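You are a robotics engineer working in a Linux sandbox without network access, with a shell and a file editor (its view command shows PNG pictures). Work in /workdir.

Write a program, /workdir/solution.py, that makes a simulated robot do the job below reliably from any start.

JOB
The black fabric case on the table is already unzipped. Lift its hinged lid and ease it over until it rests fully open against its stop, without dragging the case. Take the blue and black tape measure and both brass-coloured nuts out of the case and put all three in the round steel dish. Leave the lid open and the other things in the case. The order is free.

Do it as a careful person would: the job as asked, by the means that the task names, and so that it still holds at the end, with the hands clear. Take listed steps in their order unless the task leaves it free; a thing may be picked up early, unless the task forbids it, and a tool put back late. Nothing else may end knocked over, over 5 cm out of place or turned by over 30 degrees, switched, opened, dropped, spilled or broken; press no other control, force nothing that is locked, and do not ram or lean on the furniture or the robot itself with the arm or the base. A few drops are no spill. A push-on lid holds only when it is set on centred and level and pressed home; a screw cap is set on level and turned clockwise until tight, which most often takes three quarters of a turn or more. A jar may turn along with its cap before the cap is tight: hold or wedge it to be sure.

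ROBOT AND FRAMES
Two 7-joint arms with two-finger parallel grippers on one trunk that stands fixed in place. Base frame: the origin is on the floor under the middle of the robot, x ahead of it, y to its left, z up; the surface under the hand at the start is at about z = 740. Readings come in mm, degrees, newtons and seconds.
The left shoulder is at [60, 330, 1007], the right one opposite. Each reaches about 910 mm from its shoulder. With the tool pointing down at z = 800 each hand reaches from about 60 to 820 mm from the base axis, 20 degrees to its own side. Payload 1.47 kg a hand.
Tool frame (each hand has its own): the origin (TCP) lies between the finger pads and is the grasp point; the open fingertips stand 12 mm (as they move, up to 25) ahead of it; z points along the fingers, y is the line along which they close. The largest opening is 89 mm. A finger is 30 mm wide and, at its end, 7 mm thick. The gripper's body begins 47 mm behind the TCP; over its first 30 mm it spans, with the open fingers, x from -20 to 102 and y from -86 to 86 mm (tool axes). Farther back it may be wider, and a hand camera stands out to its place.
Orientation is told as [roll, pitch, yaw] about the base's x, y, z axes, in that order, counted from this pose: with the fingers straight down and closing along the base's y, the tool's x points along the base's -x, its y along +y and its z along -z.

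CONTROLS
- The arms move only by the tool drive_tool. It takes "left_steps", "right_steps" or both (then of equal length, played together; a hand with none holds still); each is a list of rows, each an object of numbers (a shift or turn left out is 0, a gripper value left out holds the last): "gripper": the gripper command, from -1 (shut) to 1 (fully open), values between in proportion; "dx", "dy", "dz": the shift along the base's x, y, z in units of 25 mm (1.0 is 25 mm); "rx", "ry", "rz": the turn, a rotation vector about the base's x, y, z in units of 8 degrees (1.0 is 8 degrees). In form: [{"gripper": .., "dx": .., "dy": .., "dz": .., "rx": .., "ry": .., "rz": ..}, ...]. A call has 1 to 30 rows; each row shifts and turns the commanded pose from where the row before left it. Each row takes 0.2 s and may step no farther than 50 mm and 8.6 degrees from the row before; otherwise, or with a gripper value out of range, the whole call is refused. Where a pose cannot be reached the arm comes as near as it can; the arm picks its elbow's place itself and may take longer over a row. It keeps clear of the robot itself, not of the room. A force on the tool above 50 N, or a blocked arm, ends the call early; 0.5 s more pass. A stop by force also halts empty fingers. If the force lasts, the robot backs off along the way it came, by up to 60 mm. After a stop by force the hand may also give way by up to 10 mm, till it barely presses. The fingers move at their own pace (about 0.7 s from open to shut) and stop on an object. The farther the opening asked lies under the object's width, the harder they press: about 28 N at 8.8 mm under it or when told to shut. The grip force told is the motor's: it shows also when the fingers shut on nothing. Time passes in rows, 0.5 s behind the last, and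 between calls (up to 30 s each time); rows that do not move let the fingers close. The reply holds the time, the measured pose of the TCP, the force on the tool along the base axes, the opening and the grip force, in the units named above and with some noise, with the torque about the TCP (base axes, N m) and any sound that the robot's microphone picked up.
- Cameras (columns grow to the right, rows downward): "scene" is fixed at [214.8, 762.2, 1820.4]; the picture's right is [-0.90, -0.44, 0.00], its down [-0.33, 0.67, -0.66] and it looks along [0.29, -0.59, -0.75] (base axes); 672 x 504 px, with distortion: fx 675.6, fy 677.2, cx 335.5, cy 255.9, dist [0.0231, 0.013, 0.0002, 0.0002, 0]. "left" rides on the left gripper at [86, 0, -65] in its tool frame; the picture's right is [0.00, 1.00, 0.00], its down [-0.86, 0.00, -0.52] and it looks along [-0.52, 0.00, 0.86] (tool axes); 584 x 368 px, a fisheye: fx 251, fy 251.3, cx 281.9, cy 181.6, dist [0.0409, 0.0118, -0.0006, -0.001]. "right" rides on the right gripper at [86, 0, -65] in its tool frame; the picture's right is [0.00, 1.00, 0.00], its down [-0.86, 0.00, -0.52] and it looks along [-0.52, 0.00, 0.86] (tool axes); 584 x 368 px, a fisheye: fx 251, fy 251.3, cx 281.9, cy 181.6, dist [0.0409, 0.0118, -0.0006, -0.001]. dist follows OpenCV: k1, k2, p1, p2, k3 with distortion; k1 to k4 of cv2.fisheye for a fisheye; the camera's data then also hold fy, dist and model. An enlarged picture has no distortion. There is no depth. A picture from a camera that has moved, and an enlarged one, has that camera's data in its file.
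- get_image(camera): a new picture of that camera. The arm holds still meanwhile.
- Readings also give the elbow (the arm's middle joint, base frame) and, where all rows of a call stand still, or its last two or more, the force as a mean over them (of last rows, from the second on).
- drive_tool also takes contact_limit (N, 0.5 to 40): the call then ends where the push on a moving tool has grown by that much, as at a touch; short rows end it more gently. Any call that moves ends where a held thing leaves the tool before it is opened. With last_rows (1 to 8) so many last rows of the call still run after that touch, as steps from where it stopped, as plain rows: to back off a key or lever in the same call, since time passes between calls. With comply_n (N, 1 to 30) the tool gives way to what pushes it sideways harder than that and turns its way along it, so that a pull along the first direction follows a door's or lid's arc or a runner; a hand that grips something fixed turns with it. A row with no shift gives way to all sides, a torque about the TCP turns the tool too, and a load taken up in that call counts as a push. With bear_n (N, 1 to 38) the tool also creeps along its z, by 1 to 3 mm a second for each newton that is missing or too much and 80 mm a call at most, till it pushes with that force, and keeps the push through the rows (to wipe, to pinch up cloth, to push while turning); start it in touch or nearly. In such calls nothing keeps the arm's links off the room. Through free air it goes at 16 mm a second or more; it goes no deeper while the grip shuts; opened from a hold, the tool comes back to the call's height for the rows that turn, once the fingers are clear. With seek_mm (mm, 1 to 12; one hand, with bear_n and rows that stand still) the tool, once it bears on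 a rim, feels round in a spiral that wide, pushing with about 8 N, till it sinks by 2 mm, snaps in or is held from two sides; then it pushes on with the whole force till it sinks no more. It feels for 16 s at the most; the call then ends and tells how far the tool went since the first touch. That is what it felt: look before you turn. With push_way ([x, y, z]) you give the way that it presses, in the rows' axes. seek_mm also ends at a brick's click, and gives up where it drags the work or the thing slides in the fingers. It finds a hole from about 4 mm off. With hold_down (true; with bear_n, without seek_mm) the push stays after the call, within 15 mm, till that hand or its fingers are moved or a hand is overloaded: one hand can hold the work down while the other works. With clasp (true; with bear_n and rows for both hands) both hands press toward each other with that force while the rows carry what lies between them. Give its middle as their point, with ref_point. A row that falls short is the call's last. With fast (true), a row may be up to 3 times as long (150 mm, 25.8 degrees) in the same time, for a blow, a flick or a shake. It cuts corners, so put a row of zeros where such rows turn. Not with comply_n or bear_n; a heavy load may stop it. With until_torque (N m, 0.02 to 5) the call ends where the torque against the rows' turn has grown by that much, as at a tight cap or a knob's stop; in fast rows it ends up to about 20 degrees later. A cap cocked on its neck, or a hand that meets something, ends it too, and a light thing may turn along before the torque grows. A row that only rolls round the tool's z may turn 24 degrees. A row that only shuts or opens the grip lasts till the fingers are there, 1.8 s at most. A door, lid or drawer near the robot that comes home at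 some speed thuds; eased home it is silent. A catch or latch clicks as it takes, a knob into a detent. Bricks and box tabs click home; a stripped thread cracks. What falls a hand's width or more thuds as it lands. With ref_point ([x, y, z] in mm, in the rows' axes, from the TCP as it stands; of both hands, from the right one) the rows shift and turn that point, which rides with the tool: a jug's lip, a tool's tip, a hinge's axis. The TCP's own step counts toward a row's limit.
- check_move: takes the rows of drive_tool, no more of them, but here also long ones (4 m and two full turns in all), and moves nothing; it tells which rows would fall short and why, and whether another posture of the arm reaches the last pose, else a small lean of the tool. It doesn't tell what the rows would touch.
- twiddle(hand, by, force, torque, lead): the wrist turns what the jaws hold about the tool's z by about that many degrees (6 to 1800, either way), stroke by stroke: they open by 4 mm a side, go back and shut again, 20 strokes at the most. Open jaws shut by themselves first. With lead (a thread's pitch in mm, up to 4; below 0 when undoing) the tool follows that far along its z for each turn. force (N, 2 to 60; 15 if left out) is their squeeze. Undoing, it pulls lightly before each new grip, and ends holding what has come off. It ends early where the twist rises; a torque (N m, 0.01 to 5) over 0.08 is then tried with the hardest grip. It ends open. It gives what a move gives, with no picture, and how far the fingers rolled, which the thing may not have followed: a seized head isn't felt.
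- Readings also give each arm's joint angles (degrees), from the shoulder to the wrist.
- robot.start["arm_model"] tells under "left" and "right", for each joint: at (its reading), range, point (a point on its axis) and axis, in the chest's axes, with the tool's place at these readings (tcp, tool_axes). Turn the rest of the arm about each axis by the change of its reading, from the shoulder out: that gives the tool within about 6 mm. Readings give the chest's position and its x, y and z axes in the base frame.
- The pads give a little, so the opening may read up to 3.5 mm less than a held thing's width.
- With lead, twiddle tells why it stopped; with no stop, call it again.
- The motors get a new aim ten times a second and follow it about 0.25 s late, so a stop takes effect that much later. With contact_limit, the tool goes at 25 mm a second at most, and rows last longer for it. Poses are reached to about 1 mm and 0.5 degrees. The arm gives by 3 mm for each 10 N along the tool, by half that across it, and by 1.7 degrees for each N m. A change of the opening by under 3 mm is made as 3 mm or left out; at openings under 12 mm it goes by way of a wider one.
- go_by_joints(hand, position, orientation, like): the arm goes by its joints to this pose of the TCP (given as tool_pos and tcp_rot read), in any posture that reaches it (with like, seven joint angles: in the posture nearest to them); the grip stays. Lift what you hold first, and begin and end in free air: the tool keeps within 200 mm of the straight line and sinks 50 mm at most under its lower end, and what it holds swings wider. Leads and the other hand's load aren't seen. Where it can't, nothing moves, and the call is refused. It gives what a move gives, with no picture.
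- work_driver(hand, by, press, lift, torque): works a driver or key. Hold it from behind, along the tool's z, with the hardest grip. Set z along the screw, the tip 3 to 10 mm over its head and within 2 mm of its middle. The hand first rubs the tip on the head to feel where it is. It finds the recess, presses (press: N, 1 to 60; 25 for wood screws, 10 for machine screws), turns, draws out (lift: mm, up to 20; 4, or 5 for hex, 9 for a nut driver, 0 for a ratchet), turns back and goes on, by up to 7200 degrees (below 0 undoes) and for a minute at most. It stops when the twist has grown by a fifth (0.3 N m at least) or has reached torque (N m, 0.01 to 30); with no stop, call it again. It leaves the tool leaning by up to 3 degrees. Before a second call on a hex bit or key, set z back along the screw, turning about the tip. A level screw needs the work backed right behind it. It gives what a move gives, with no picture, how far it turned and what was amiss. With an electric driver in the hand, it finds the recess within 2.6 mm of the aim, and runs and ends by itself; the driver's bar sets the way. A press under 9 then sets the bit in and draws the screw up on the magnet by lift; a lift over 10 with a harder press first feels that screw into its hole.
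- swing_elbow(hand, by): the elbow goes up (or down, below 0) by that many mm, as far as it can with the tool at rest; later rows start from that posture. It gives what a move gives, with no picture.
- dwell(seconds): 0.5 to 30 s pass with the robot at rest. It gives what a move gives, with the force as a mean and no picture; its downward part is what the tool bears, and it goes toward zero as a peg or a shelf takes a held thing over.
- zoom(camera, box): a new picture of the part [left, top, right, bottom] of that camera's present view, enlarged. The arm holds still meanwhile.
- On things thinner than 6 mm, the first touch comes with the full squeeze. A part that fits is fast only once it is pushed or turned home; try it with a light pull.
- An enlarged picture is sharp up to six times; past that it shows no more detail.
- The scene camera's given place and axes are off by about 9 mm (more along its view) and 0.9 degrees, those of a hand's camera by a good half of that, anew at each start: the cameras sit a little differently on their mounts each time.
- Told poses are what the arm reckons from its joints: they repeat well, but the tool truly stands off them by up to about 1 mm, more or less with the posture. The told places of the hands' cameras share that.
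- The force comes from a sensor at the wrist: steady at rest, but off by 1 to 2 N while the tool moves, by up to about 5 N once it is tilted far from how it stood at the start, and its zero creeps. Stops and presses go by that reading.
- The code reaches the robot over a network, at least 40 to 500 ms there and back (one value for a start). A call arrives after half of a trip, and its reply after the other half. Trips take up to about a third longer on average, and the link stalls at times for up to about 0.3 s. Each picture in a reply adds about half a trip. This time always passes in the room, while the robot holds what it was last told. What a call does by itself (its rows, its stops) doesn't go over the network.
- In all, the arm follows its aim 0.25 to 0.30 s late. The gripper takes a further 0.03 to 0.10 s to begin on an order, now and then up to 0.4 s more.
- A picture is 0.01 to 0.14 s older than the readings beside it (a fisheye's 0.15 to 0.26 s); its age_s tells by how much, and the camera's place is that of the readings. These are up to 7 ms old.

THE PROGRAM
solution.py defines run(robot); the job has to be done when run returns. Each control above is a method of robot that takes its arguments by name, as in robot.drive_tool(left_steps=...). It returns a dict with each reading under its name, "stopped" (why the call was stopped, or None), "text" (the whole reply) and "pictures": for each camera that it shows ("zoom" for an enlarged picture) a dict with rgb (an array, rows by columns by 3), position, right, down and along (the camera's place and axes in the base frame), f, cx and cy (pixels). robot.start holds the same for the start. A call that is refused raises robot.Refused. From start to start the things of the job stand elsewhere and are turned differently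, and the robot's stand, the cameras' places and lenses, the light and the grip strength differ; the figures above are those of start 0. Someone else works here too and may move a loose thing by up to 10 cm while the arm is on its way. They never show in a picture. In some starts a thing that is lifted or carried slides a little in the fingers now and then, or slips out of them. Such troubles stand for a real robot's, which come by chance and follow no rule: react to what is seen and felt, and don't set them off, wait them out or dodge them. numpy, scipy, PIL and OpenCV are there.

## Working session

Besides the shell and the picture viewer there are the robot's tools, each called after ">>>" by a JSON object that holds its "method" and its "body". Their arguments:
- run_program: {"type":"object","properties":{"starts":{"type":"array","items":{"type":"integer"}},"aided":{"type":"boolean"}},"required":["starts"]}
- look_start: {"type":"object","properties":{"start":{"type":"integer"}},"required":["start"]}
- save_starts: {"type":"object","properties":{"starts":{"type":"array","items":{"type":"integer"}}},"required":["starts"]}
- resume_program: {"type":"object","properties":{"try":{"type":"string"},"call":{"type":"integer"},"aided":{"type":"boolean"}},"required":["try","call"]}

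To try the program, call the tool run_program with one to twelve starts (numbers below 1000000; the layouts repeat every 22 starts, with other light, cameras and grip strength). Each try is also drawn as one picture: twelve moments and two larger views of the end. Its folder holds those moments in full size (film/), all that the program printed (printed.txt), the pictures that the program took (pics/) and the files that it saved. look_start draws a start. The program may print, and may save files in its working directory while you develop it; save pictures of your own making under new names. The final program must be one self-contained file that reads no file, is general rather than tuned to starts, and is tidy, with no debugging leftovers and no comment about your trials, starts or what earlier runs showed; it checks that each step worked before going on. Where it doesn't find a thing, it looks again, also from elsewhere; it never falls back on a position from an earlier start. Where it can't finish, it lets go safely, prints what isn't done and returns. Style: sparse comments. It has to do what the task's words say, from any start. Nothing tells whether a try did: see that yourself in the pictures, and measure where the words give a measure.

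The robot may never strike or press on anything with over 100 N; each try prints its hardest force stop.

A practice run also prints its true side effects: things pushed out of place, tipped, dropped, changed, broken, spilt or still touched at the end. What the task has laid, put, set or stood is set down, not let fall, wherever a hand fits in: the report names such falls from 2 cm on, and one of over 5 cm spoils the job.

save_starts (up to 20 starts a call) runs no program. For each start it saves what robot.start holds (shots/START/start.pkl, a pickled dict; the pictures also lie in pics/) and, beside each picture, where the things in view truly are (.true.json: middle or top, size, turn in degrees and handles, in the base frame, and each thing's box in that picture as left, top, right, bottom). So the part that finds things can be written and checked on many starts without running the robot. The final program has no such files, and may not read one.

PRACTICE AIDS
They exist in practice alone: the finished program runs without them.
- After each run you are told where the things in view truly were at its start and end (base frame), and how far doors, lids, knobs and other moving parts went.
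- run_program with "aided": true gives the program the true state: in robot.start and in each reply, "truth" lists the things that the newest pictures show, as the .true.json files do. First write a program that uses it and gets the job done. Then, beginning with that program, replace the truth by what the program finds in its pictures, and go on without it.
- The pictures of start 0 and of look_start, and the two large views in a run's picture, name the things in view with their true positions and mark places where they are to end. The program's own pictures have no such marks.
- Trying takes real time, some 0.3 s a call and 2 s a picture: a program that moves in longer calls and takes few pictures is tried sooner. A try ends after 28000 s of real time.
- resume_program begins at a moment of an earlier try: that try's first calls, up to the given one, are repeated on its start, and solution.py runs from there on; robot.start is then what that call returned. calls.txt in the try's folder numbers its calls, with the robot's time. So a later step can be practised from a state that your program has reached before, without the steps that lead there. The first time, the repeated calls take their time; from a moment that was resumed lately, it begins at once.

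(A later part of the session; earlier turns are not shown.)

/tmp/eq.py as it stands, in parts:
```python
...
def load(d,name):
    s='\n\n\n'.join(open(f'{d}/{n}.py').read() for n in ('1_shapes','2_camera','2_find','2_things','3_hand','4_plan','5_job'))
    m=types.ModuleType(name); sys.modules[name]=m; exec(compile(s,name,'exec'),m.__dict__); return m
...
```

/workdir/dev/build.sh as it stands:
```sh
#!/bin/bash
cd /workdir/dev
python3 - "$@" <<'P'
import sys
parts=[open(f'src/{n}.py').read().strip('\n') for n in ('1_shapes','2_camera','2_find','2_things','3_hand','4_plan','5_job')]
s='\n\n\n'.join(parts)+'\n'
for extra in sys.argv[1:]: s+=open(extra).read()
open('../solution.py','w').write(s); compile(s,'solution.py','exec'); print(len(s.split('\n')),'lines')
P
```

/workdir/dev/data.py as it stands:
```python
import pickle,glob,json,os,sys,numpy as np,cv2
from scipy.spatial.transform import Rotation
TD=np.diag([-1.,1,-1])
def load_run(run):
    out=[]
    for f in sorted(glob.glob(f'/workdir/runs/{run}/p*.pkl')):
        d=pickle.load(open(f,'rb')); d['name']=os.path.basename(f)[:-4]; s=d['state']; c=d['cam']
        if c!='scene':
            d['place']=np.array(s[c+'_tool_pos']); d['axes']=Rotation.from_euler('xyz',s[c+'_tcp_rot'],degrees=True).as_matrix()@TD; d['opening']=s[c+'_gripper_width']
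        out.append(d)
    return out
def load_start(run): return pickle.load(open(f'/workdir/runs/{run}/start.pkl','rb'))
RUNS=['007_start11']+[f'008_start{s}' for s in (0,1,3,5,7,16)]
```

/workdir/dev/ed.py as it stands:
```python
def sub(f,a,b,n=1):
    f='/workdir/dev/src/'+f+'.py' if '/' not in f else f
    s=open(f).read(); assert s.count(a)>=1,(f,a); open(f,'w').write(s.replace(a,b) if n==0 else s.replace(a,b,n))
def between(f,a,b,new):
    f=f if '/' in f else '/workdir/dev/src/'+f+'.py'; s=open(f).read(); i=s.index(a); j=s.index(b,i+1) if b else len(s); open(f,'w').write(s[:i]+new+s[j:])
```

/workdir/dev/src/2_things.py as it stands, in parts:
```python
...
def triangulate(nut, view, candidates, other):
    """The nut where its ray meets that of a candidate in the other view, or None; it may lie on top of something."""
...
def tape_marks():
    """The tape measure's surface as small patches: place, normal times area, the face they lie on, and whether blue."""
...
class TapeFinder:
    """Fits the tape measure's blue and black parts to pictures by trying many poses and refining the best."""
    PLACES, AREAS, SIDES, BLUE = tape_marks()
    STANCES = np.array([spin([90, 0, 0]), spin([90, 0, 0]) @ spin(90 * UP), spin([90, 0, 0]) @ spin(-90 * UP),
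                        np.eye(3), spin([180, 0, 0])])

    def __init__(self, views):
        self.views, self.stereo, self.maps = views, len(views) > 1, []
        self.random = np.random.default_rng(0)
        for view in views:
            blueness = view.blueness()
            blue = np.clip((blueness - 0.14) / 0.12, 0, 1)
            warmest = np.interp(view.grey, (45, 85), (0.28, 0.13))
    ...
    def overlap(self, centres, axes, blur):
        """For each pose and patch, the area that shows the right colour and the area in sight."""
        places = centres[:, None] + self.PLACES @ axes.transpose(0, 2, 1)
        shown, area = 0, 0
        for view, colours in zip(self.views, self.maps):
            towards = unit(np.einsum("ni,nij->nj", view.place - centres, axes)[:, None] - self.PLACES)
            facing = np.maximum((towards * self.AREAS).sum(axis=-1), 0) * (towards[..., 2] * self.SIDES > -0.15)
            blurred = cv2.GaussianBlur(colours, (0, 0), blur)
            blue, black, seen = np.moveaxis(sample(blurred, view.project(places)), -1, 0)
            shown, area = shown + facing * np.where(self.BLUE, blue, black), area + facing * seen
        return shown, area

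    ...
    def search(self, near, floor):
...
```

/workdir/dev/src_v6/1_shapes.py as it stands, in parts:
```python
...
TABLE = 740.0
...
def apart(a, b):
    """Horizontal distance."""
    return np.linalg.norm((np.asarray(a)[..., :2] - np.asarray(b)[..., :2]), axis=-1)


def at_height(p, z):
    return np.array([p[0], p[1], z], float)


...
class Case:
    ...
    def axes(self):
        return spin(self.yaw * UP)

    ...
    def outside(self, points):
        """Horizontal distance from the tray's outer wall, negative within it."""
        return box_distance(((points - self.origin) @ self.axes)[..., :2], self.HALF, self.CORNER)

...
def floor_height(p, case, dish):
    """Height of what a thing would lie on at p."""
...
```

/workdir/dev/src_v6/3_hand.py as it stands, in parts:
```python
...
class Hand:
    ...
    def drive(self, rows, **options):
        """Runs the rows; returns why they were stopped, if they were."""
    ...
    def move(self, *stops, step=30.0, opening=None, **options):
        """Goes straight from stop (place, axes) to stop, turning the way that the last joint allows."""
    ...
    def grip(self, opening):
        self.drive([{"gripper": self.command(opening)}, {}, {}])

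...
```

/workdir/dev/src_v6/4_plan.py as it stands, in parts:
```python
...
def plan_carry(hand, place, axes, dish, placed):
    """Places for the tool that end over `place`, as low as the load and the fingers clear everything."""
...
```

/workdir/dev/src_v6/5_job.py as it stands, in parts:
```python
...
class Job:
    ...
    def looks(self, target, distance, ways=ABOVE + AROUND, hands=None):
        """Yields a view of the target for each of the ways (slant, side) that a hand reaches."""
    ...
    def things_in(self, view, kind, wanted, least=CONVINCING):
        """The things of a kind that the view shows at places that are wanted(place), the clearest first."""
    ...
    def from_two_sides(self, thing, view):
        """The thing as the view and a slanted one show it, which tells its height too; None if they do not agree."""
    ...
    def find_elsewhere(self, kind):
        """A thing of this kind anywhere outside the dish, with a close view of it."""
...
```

View /workdir/dev/v.png

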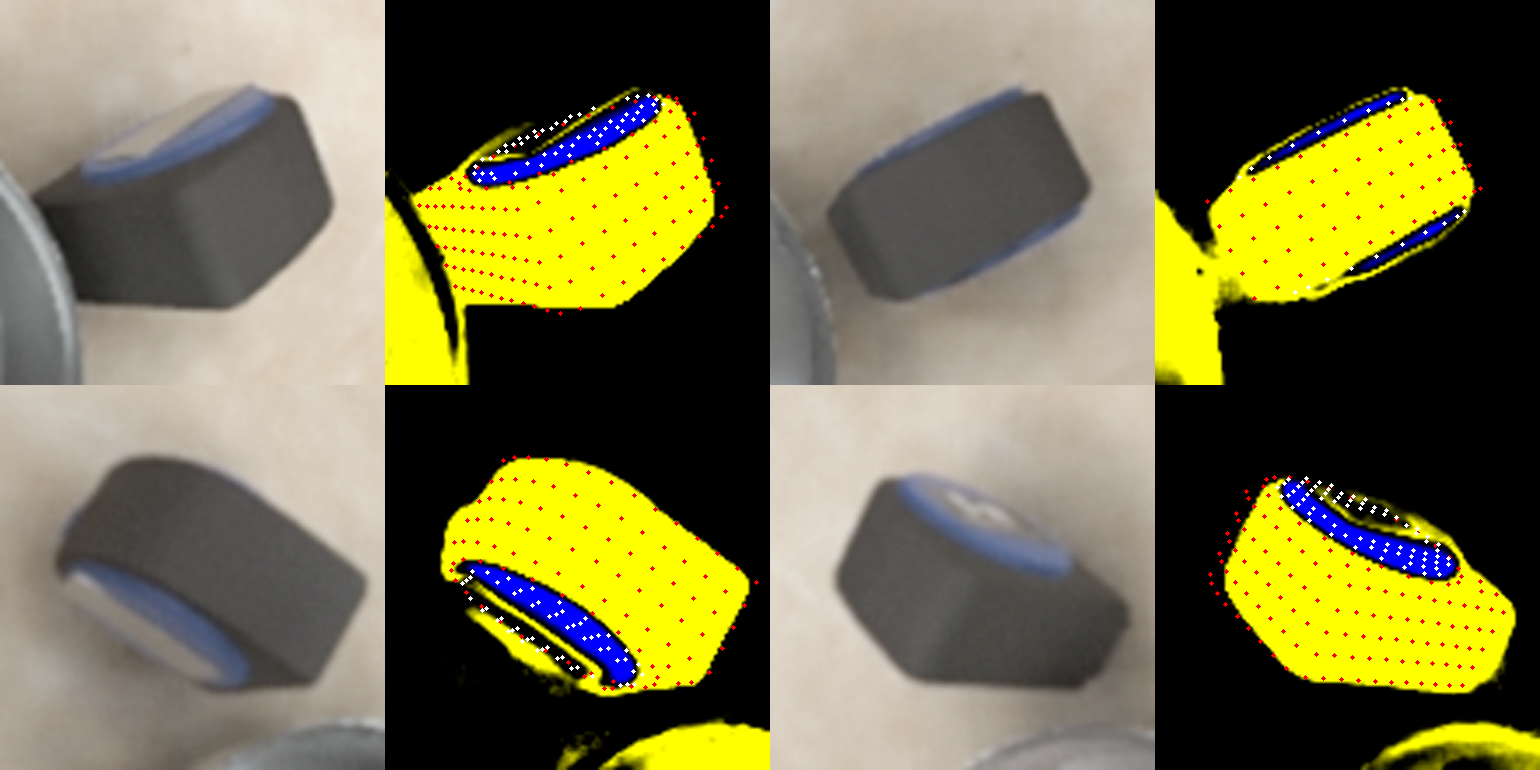

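```bash
cd /workdir/dev; cp -r src src_t1; python3 - <<'P'
from ed import *
sub('2_things','''            facing = np.maximum((towards * self.AREAS).sum(axis=-1), 0) * (towards[..., 2] * self.SIDES > -0.15)
''','''            slant = towards[..., 2] * self.SIDES
            facing = np.maximum((towards * self.AREAS).sum(axis=-1), 0) * (slant > -0.15)
            facing *= np.where(self.GLOSSY, np.clip(4 * slant - 1, 0, 1), 1)  # at a grazing angle the discs mirror
''')
sub('2_things','''    PLACES, AREAS, SIDES, BLUE = tape_marks()
''','''    PLACES, AREAS, SIDES, BLUE = tape_marks()
    GLOSSY = BLUE & (AREAS[:, 2] != 0)
''')
P
export OMP_NUM_THREADS=1 OPENBLAS_NUM_THREADS=1; python3 t_tape4.py src new2.pkl; python3 t_tape5.py src
```

```text
upright case 148 accepted 148 match [0.78 0.81 0.93] err [1.8 3.  5.5] dz [1.2 2.1 4. ] yaw [1.4 3.5 4.8]
upright dish 58 accepted 58 match [0.79 0.89 0.95] err [1.6 3.  4.9] dz [0.  0.7 1.4] yaw [0.9 2.9 6.9]
upright table 20 accepted 17 match [0.   0.44 0.83] err [1.7 2.2 2.6] dz [0.5 1.7 2.3] yaw [1.2 2.6 3.1]
flat case 19 accepted 12 match [0.   0.01 0.88] err [ 3.9  6.7 10.8] dz [0.9 3.9 5. ] yaw [0. 0. 0.]
flat dish 58 accepted 50 match [0.   0.28 0.92] err [2.9 4.4 5.7] dz [0.5 0.5 1.6] yaw [0. 0. 0.]
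flat table 11 accepted 11 match [0.78 0.78 0.87] err [0.8 1.1 3.4] dz [0.  0.4 1.3] yaw [0. 0. 0.]
other case 29 accepted 27 match [0.59 0.69 0.84] err [ 5.5 12.9 20.8] dz [ 7.  19.  19.3] yaw [0. 0. 0.]
other dish 5 accepted 2 match [0.4  0.45 0.52] err [1.6 1.7 1.7] dz [0. 0. 0.] yaw [0. 0. 0.]
other table 61 accepted 29 match [0.  0.3 0.6] err [ 4.1 17.1 20.6] dz [ 2.  13.6 16.2] yaw [0. 0. 0.]
false 45 [0.9, 0.86, 0.61, 0.6, 0.57, 0.57, 0.57, 0.57, 0.52, 0.47, 0.46, 0.46]
16 true matches [0.49, 0.75, 0.79, 0.8, 0.83, 0.84, 0.85, 0.87, 0.87, 0.87, 0.88, 0.9, 0.91, 0.93, 0.93, 0.93]
err [1.35 2.3  3.4 ] [1.2  2.15 2.4 ]
[('020_start64', 'p95_find_elsewhere', 103, 0.49, 0.3, np.float64(2.4))]
false [(0.56, 0.0), (0.55, 0.0), (0.37, 0.46), (0.37, 0.45), (0.36, 0.47), (0.36, 0.45), (0.36, 0.43), (0.31, 0.53), (0.31, 0.43), (0.29, 0.61), (0.29, 0.57), (0.29, 0.53)]
```

```bash
cd /workdir/dev; python3 - <<'P'
from ed import *
between('5_job','    def from_two_sides(','    def find_elsewhere(','''    def from_two_sides(self, thing, view):
        """The thing as the view and a slanted one show it, which tells its height too; None if they do not agree."""
        best, best_match = None, 0.45
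        for other in islice(self.looks(at_height(thing.centre, TABLE), 270, self.AROUND[1:]), 2):
            if thing.kind == "nut":
                seen = triangulate(thing, view, self.things_in(other, "nut", lambda p: True), other)
                match = 1.0 if seen else 0.0
            else:
                floor = floor_height(thing.centre, self.case, self.dish)
                seen, match = TapeFinder([view, other]).search(thing.centre, floor)
            if match > best_match:
                best, best_match = seen, match
            if best_match > 0.7:
                break
        return best

''')
P
./build.sh; for f in fault.py fault2.py fault3.py; do echo "== $f"; cat $f; done
```

```text
1723 lines
== fault.py


_run2=run
def run(robot):
    seed=int(abs(robot.start['left_tool_pos'][0]*10+robot.start['right_tool_pos'][2]*10))
    rng=np.random.default_rng(seed); todo={'tape':1,'nut':2}
    carry=Job.carry
    def faulty(self,hand,place,axes):
        kind=hand.load.kind
        if todo[kind]>0:
            todo[kind]-=1
            gate=plan_carry(hand,place,axes,self.dish,self.placed)[0]; s=rng.uniform(0.25,0.95) if kind=='nut' else rng.uniform(0.15,0.62)
            print('FAULT',kind,round(s,2))
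            hand.move((at_height(hand.place,gate[2]+(15 if s>.7 else 0)),hand.axes),step=22)
            start=hand.place; goal=at_height(place,start[2]); n=int(np.linalg.norm(goal-start)*s/22)+1; d=(goal-start)*s/n/25
            rows=[dict(dx=float(d[0]),dy=float(d[1]),rx=float(rng.normal(0,.25)) if kind=='tape' else 0.) for _ in range(n)]
            if kind=='tape' and rng.random()<.7:
                w=hand.axes[:,0]*rng.choice([-1,1])
                for r in rows[-4:]: r.update(rx=float(w[0]*.9),ry=float(w[1]*.9),rz=float(w[2]*.9))
            rows[-2 if n>1 else -1]['gripper']=1.0
            hand.drive(rows); hand.grip(0)
        carry(self,hand,place,axes)
    Job.carry=faulty
    _run2(robot)
== fault2.py


_run3=run
def run(robot):
    seed=int(abs(robot.start['left_tool_pos'][0]*10+robot.start['right_tool_pos'][2]*10))
    rng=np.random.default_rng(seed); todo=list(rng.permutation(["wall","out","out2","hex","corner","hex2","out3"]))[:4]
    set_down=Job.set_down
    def faulty(self,hand):
        if hand.load.kind=='nut' and todo:
            what=todo.pop(); c=self.case
            def L(x,y): return c.origin+c.axes@spin(-12*UP)@np.array([x-768,y-138,0.])
            def C(x,y): return c.origin+c.axes@[x,y,0.]
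            p={'wall':lambda:C(rng.uniform(-100,30),rng.choice([-69,69])),'key':lambda:L(835,111)+30*level(rng.uniform(100,290)),
               'disc':lambda:L(840,187)+40*level(rng.uniform(150,260)),'hex':lambda:L(681,124)+14*level(20+rng.choice([0,180]))+rng.uniform(-25,25)*level(110),
               'hex2':lambda:L(681,124)+16*level(200)+rng.uniform(-30,30)*level(110),'hex3':lambda:L(681,124)+rng.uniform(15,26)*level(20)+rng.uniform(-30,30)*level(110),'out':lambda:C(-139-rng.uniform(12,20),rng.uniform(-50,50)),'out2':lambda:C(-139-rng.uniform(20,35),rng.uniform(-70,70)),'out3':lambda:self.dish.origin+rng.uniform(78,95)*level(rng.uniform(-60,60)),'corner':lambda:C(-117,rng.choice([-66,66])),'on':lambda:[L(828,108),L(825,180)][rng.integers(2)],'keywall':lambda:C(rng.uniform(33,45),-63)}[what]()
            print('FAULT',what,p.round())
            goal=at_height(p,TABLE+Case.RIM+11 if what in('wall','corner','keywall','out','out2') else TABLE+52 if what=='out3' else TABLE+22)
            for lean in range(0,50,3):
                heading=swing_and_heading(hand.axes)[1]; axes=spin(lean*level(hand.outward(p)-90))@hand.axes
                place=goal-axes@hand.load.centre
                if hand.reaches(place,axes) and hand.reaches(place+50*UP,axes): break
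            hand.travel(place,axes,TABLE+95,step=15)
            hand.load=None; hand.grip(28); hand.shift(60*UP)
            raise Slip('nut')
        set_down(self,hand)
    Job.set_down=faulty
    _run3(robot)
== fault3.py

_run2=run
def run(robot):
    seed=int(abs(robot.start['left_tool_pos'][0]*10+robot.start['right_tool_pos'][2]*10))
    rng=np.random.default_rng(seed); todo={'tape':1,'nut':1}
    carry=Job.carry
    def faulty(self,hand,place,axes):
        kind=hand.load.kind
        if todo[kind]>0:
            todo[kind]-=1
            stops=plan_carry(hand,place,axes,self.dish,self.placed)
            if len(stops)==3:
                gate,rim,over=stops; s=rng.uniform(-0.25,0.75)
                print('FAULT',kind,round(s,2))
                hand.travel(gate,axes,gate[2],step=20)
                goal=rim+s*(over-rim)
                poses=[(p,axes,None) for p in np.linspace(gate,goal,max(2,int(apart(gate,goal)/12)+1))[1:]]
                poses[-1]=(goal,axes,hand.opening+14)
                hand.follow(poses); hand.grip(0)
        carry(self,hand,place,axes)
    Job.carry=faulty
    _run2(robot)
```

```bash
cd /workdir/dev; cat > fault4.py <<'P'


_run2=run
def run(robot):
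    seed=int(abs(robot.start['left_tool_pos'][0]*10+robot.start['right_tool_pos'][2]*10))
    rng=np.random.default_rng(seed); todo={'tape':2}
    carry=Job.carry
    def faulty(self,hand,place,axes):
        if hand.load.kind=='tape' and todo['tape']>0:
            todo['tape']-=1
            gate=plan_carry(hand,place,axes,self.dish,self.placed)[0]
            hand.move((at_height(hand.place,gate[2]),hand.axes),step=22)
            start=hand.place; goal=at_height(place,start[2])
            ok=[s for s in np.linspace(0.05,0.95,60) if self.case.outside(start+s*(goal-start))>5 and apart(start+s*(goal-start),self.dish.origin)>125]
            if ok:
                s=rng.choice(ok); print('FAULT tape',round(s,2))
                n=int(np.linalg.norm(goal-start)*s/22)+1; d=(goal-start)*s/n/25
                rows=[dict(dx=float(d[0]),dy=float(d[1])) for _ in range(n)]
                if rng.random()<.75:
                    w=hand.axes[:,rng.choice([0,0,1])]*rng.choice([-1,1])
                    for r in rows[-3:]: r.update(rx=float(w[0]*.9),ry=float(w[1]*.9),rz=float(w[2]*.9))
                rows[-2 if n>1 else -1]['gripper']=1.0
                hand.drive(rows); hand.grip(0)
        carry(self,hand,place,axes)
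    Job.carry=faulty
    _run2(robot)
P
./build.sh rec.py
```

```text
1779 lines
```

>>> {"method": "run_program", "body": {"starts": [1001], "aided": true}}

```text
start 1001: the program ran to its end; ended at 227 s after 129 calls; force stops 0; side effects: none; picture: runs/031_start1001/film.png
truly, at the start (base frame, mm): case lid middle [726.0, 98.0, 845.0], turned to 49.6 degrees (shut 0.0, open 170.0); tape measure middle [735.0, 139.0, 776.0], turned 10.0 degrees; parts dish middle [348.0, 226.0, 761.0], turned 73.0 degrees; axle nut middle [705.0, 176.0, 748.0], turned -90.0 degrees; axle nut middle [711.0, 100.0, 748.0], turned -70.0 degrees; plus key middle [566.0, 346.0, 785.0], slid to -0.0 (shut 0.0, open 2.0); power key middle [553.0, 344.0, 771.0], slid to -0.0 (shut 0.0, open 2.0); handlebar display middle [583.0, 319.0, 767.0], turned -90.0 degrees; minus key middle [540.0, 342.0, 757.0], slid to -0.0 (shut 0.0, open 2.0); kit hex key middle [640.0, 121.0, 745.0], turned -70.0 degrees; display lead middle [573.0, 439.0, 752.0]
truly, at the end (base frame, mm): case lid middle [756.0, -40.0, 774.0], turned to 170.0 degrees (shut 0.0, open 170.0); tape measure middle [338.0, 204.0, 787.0], turned -20.0 degrees; parts dish middle [348.0, 226.0, 761.0], turned 73.0 degrees; axle nut middle [339.0, 257.0, 759.0], turned -155.0 degrees; axle nut middle [378.0, 238.0, 759.0], turned -19.0 degrees; plus key middle [566.0, 346.0, 785.0], slid to -0.0 (shut 0.0, open 2.0); power key middle [553.0, 344.0, 771.0], slid to -0.0 (shut 0.0, open 2.0); minus key middle [540.0, 342.0, 757.0], slid to -0.0 (shut 0.0, open 2.0); display lead middle [573.0, 439.0, 752.0]; handlebar display middle [583.0, 319.0, 767.0], turned -90.0 degrees; throttle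 grip middle [655.0, 431.0, 760.0], turned to -0.0 degrees (shut 0.0, open 65.0)
truly, parts that move: case lid turns from 0 (shut) to 170 (open) degrees: 49.6 at the start, 49.6 to 170 on the way, 170 at the end; plus key slides from 0 (shut) to 2 (open) mm: -0 at the start, -0 to -0 on the way, -0 at the end; power key slides from 0 (shut) to 2 (open) mm: -0 at the start, -0 to -0 on the way, -0 at the end; minus key slides from 0 (shut) to 2 (open) mm: -0 at the start, -0 to -0 on the way, -0 at the end; zip slider slides from 0 (shut) to 197 (open) mm: 197 at the start, 197 to 197 on the way, 197 at the end; right clamp screw turns from 0 (shut) to 360 (open) degrees: -0 at the start, -0 to -0 on the way, -0 at the end; right clamp band turns from 0 (shut) to 15 (open) degrees: 0 at the start, 0 to 0 on the way, 0 at the end; throttle grip turns from 0 (shut) to 65 (open) degrees: -0 at the start, -0 to -0 on the way, -0 at the end
Done: the lid is open and all three things are in the dish.
```

```bash
cd /workdir/dev; cat resume90.py; echo ======; cat resume.py
```

```text
_run3=run
def run(robot):
    class W:
        def __getattr__(s,n): return getattr(robot,n)
    w=W(); st={'arm_model': {'left': {'at': [46.25, -25.6, -12.33, 108.35, -5.43, 96.77, -145.53], 'range': [[-175.0, 175.0], [-116.0, 118.0], [-175.0, 175.0], [-3.0, 181.0], [-175.0, 175.0], [-95.0, 178.0], [-175.0, 175.0]], 'point': [[60.0, 330.0, 0.0], [60.0, 330.0, 0.0], [-27.6, 421.5, 264.2], [12.5, 395.8, 286.4], [289.6, 214.3, 403.0], [289.6, 214.3, 403.0], [352.3, 171.5, 306.0]], 'axis': [[0.0, 0.0, -1.0], [0.7224, 0.6915, 0.0], [0.2988, -0.3122, -0.9018], [0.5725, 0.8147, -0.0923], [-0.8188, 0.5621, -0.1168], [0.5658, 0.8245, 0.0017], [-0.0001, -0.002, 1.0]], 'slides': [False, False, False, False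, False, False, False], 'tcp': [352.3, 171.8, 156.2], 'tool_axes': [[-1.0, -0.0001, -0.0001], [-0.0001, 1.0, 0.002], [0.0001, 0.002, -1.0]]}, 'right': {'at': [57.03, -24.63, -19.29, 112.99, -7.91, 90.4, -140.66], 'range': [[-175.0, 175.0], [-116.0, 118.0], [-175.0, 175.0], [-3.0, 181.0], [-175.0, 175.0], [-95.0, 178.0], [-175.0, 175.0]], 'point': [[60.0, -330.0, 0.0], [60.0, -330.0, 0.0], [-6.4, -432.4, 266.3], [32.6, -404.1, 287.0], [303.9, -195.6, 366.1], [303.9, -195.6, 366.1], [362.7, -147.4, 269.2]], 'axis': [[0.0, 0.0, 1.0], [-0.839, 0.5442, 0.0], [-0.2268, -0.3496, 0.909], [-0.6285, 0.7656, 0.1376], [0.7735, 0.6338, 0.007], [-0.6338, 0.7735, 0.0001], [0.0, 0.0001, -1.0]], 'slides': [False, False, False, False, False, False, False], 'tcp': [362.7, -147.4, 119.4], 'tool_axes': [[-1.0, 0.0001, 0.0], [0.0001, 1.0, 0.0001], [0.0, 0.0001, -1.0]]}}, 'chest position': [-0.1, -0.1, 1006.8], 'left_joint angles': [46.2, -25.6, -12.3, 108.3, -5.4, 96.8, -145.5], 'right_joint angles': [57.0, -24.6, -19.3, 113.0, -7.9, 90.4, -140.7]}
    joints={k:st[k] for k in st if 'joint angles' in k}
    r=robot.drive_tool(left_steps=[{}]); st.update({k:v for k,v in r.items() if k!='pictures'}); st.update(joints)
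    st['pictures']={c:robot.get_image(camera=c)['pictures'][c] for c in('scene','left','right')}
    w.start=st
    _run3(w)
======

_run3=run
def run(robot):
    class W:
        def __getattr__(s,n): return getattr(robot,n)
    w=W(); st=dict(pickle.load(open('/workdir/runs/%s/start.pkl'%RUN,'rb')))
    joints={k:st[k] for k in st if 'joint angles' in k}
    r=robot.drive_tool(left_steps=[{}]); st.update({k:v for k,v in r.items() if k!='pictures'}); st.update(joints)
    st['pictures']={c:robot.get_image(camera=c)['pictures'][c] for c in('scene','left','right')}
    w.start=st
    _run3(w)
```

```bash
cd /workdir/dev; (echo; echo "RUN='031_start1001'"; cat resume.py) > /tmp/res.py; ./build.sh rec.py /tmp/res.py
```

```text
1792 lines
```

>>> {"method": "resume_program", "body": {"try": "030_start1001", "call": 46, "aided": true}}

```text
start 1001: the program ran to its end; ended at 751 s after 520 calls; force stops 0; side effects: none; picture: runs/032_start1001/film.png
truly, at the start (base frame, mm): case lid middle [726.0, 98.0, 845.0], turned to 49.6 degrees (shut 0.0, open 170.0); tape measure middle [735.0, 139.0, 776.0], turned 10.0 degrees; parts dish middle [348.0, 226.0, 761.0], turned 73.0 degrees; axle nut middle [705.0, 176.0, 748.0], turned -90.0 degrees; axle nut middle [711.0, 100.0, 748.0], turned -70.0 degrees; plus key middle [566.0, 346.0, 785.0], slid to -0.0 (shut 0.0, open 2.0); power key middle [553.0, 344.0, 771.0], slid to -0.0 (shut 0.0, open 2.0); handlebar display middle [583.0, 319.0, 767.0], turned -90.0 degrees; minus key middle [540.0, 342.0, 757.0], slid to -0.0 (shut 0.0, open 2.0); kit hex key middle [640.0, 121.0, 745.0], turned -70.0 degrees; display lead middle [573.0, 439.0, 752.0]
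truly, at the end (base frame, mm): case lid middle [760.0, -41.0, 774.0], turned to 170.0 degrees (shut 0.0, open 170.0); tape measure middle [368.0, 216.0, 770.0], turned -110.0 degrees; parts dish middle [348.0, 226.0, 761.0], turned 73.0 degrees; axle nut middle [327.0, 256.0, 759.0], turned -82.0 degrees; axle nut middle [314.0, 236.0, 759.0], turned -81.0 degrees; plus key middle [566.0, 347.0, 785.0], slid to -0.0 (shut 0.0, open 2.0); power key middle [553.0, 346.0, 771.0], slid to -0.0 (shut 0.0, open 2.0); minus key middle [540.0, 344.0, 757.0], slid to -0.0 (shut 0.0, open 2.0); display lead middle [573.0, 439.0, 752.0]; handlebar display middle [582.0, 320.0, 767.0], turned -90.0 degrees; throttle grip middle [655.0, 431.0, 760.0], turned to -0.0 degrees (shut 0.0, open 65.0)
truly, parts that move: case lid turns from 0 (shut) to 170 (open) degrees: 49.6 at the start, 49.6 to 170 on the way, 170 at the end; plus key slides from 0 (shut) to 2 (open) mm: -0 at the start, -0 to -0 on the way, -0 at the end; power key slides from 0 (shut) to 2 (open) mm: -0 at the start, -0 to -0 on the way, -0 at the end; minus key slides from 0 (shut) to 2 (open) mm: -0 at the start, -0 to -0 on the way, -0 at the end; zip slider slides from 0 (shut) to 197 (open) mm: 197 at the start, 197 to 197 on the way, 197 at the end; right clamp screw turns from 0 (shut) to 360 (open) degrees: -0 at the start, -0 to -0 on the way, -0 at the end; right clamp band turns from 0 (shut) to 15 (open) degrees: 0 at the start, 0 to 0 on the way, 0 at the end; throttle grip turns from 0 (shut) to 65 (open) degrees: -0 at the start, -0 to -0 on the way, -0 at the end
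the fingers did not get down beside the tape
the nut found no room in the dish
the nut found no room in the dish
the nut slipped out of the fingers
the nut found no room in the dish
Done: the lid is open and all three things are in the dish.
```

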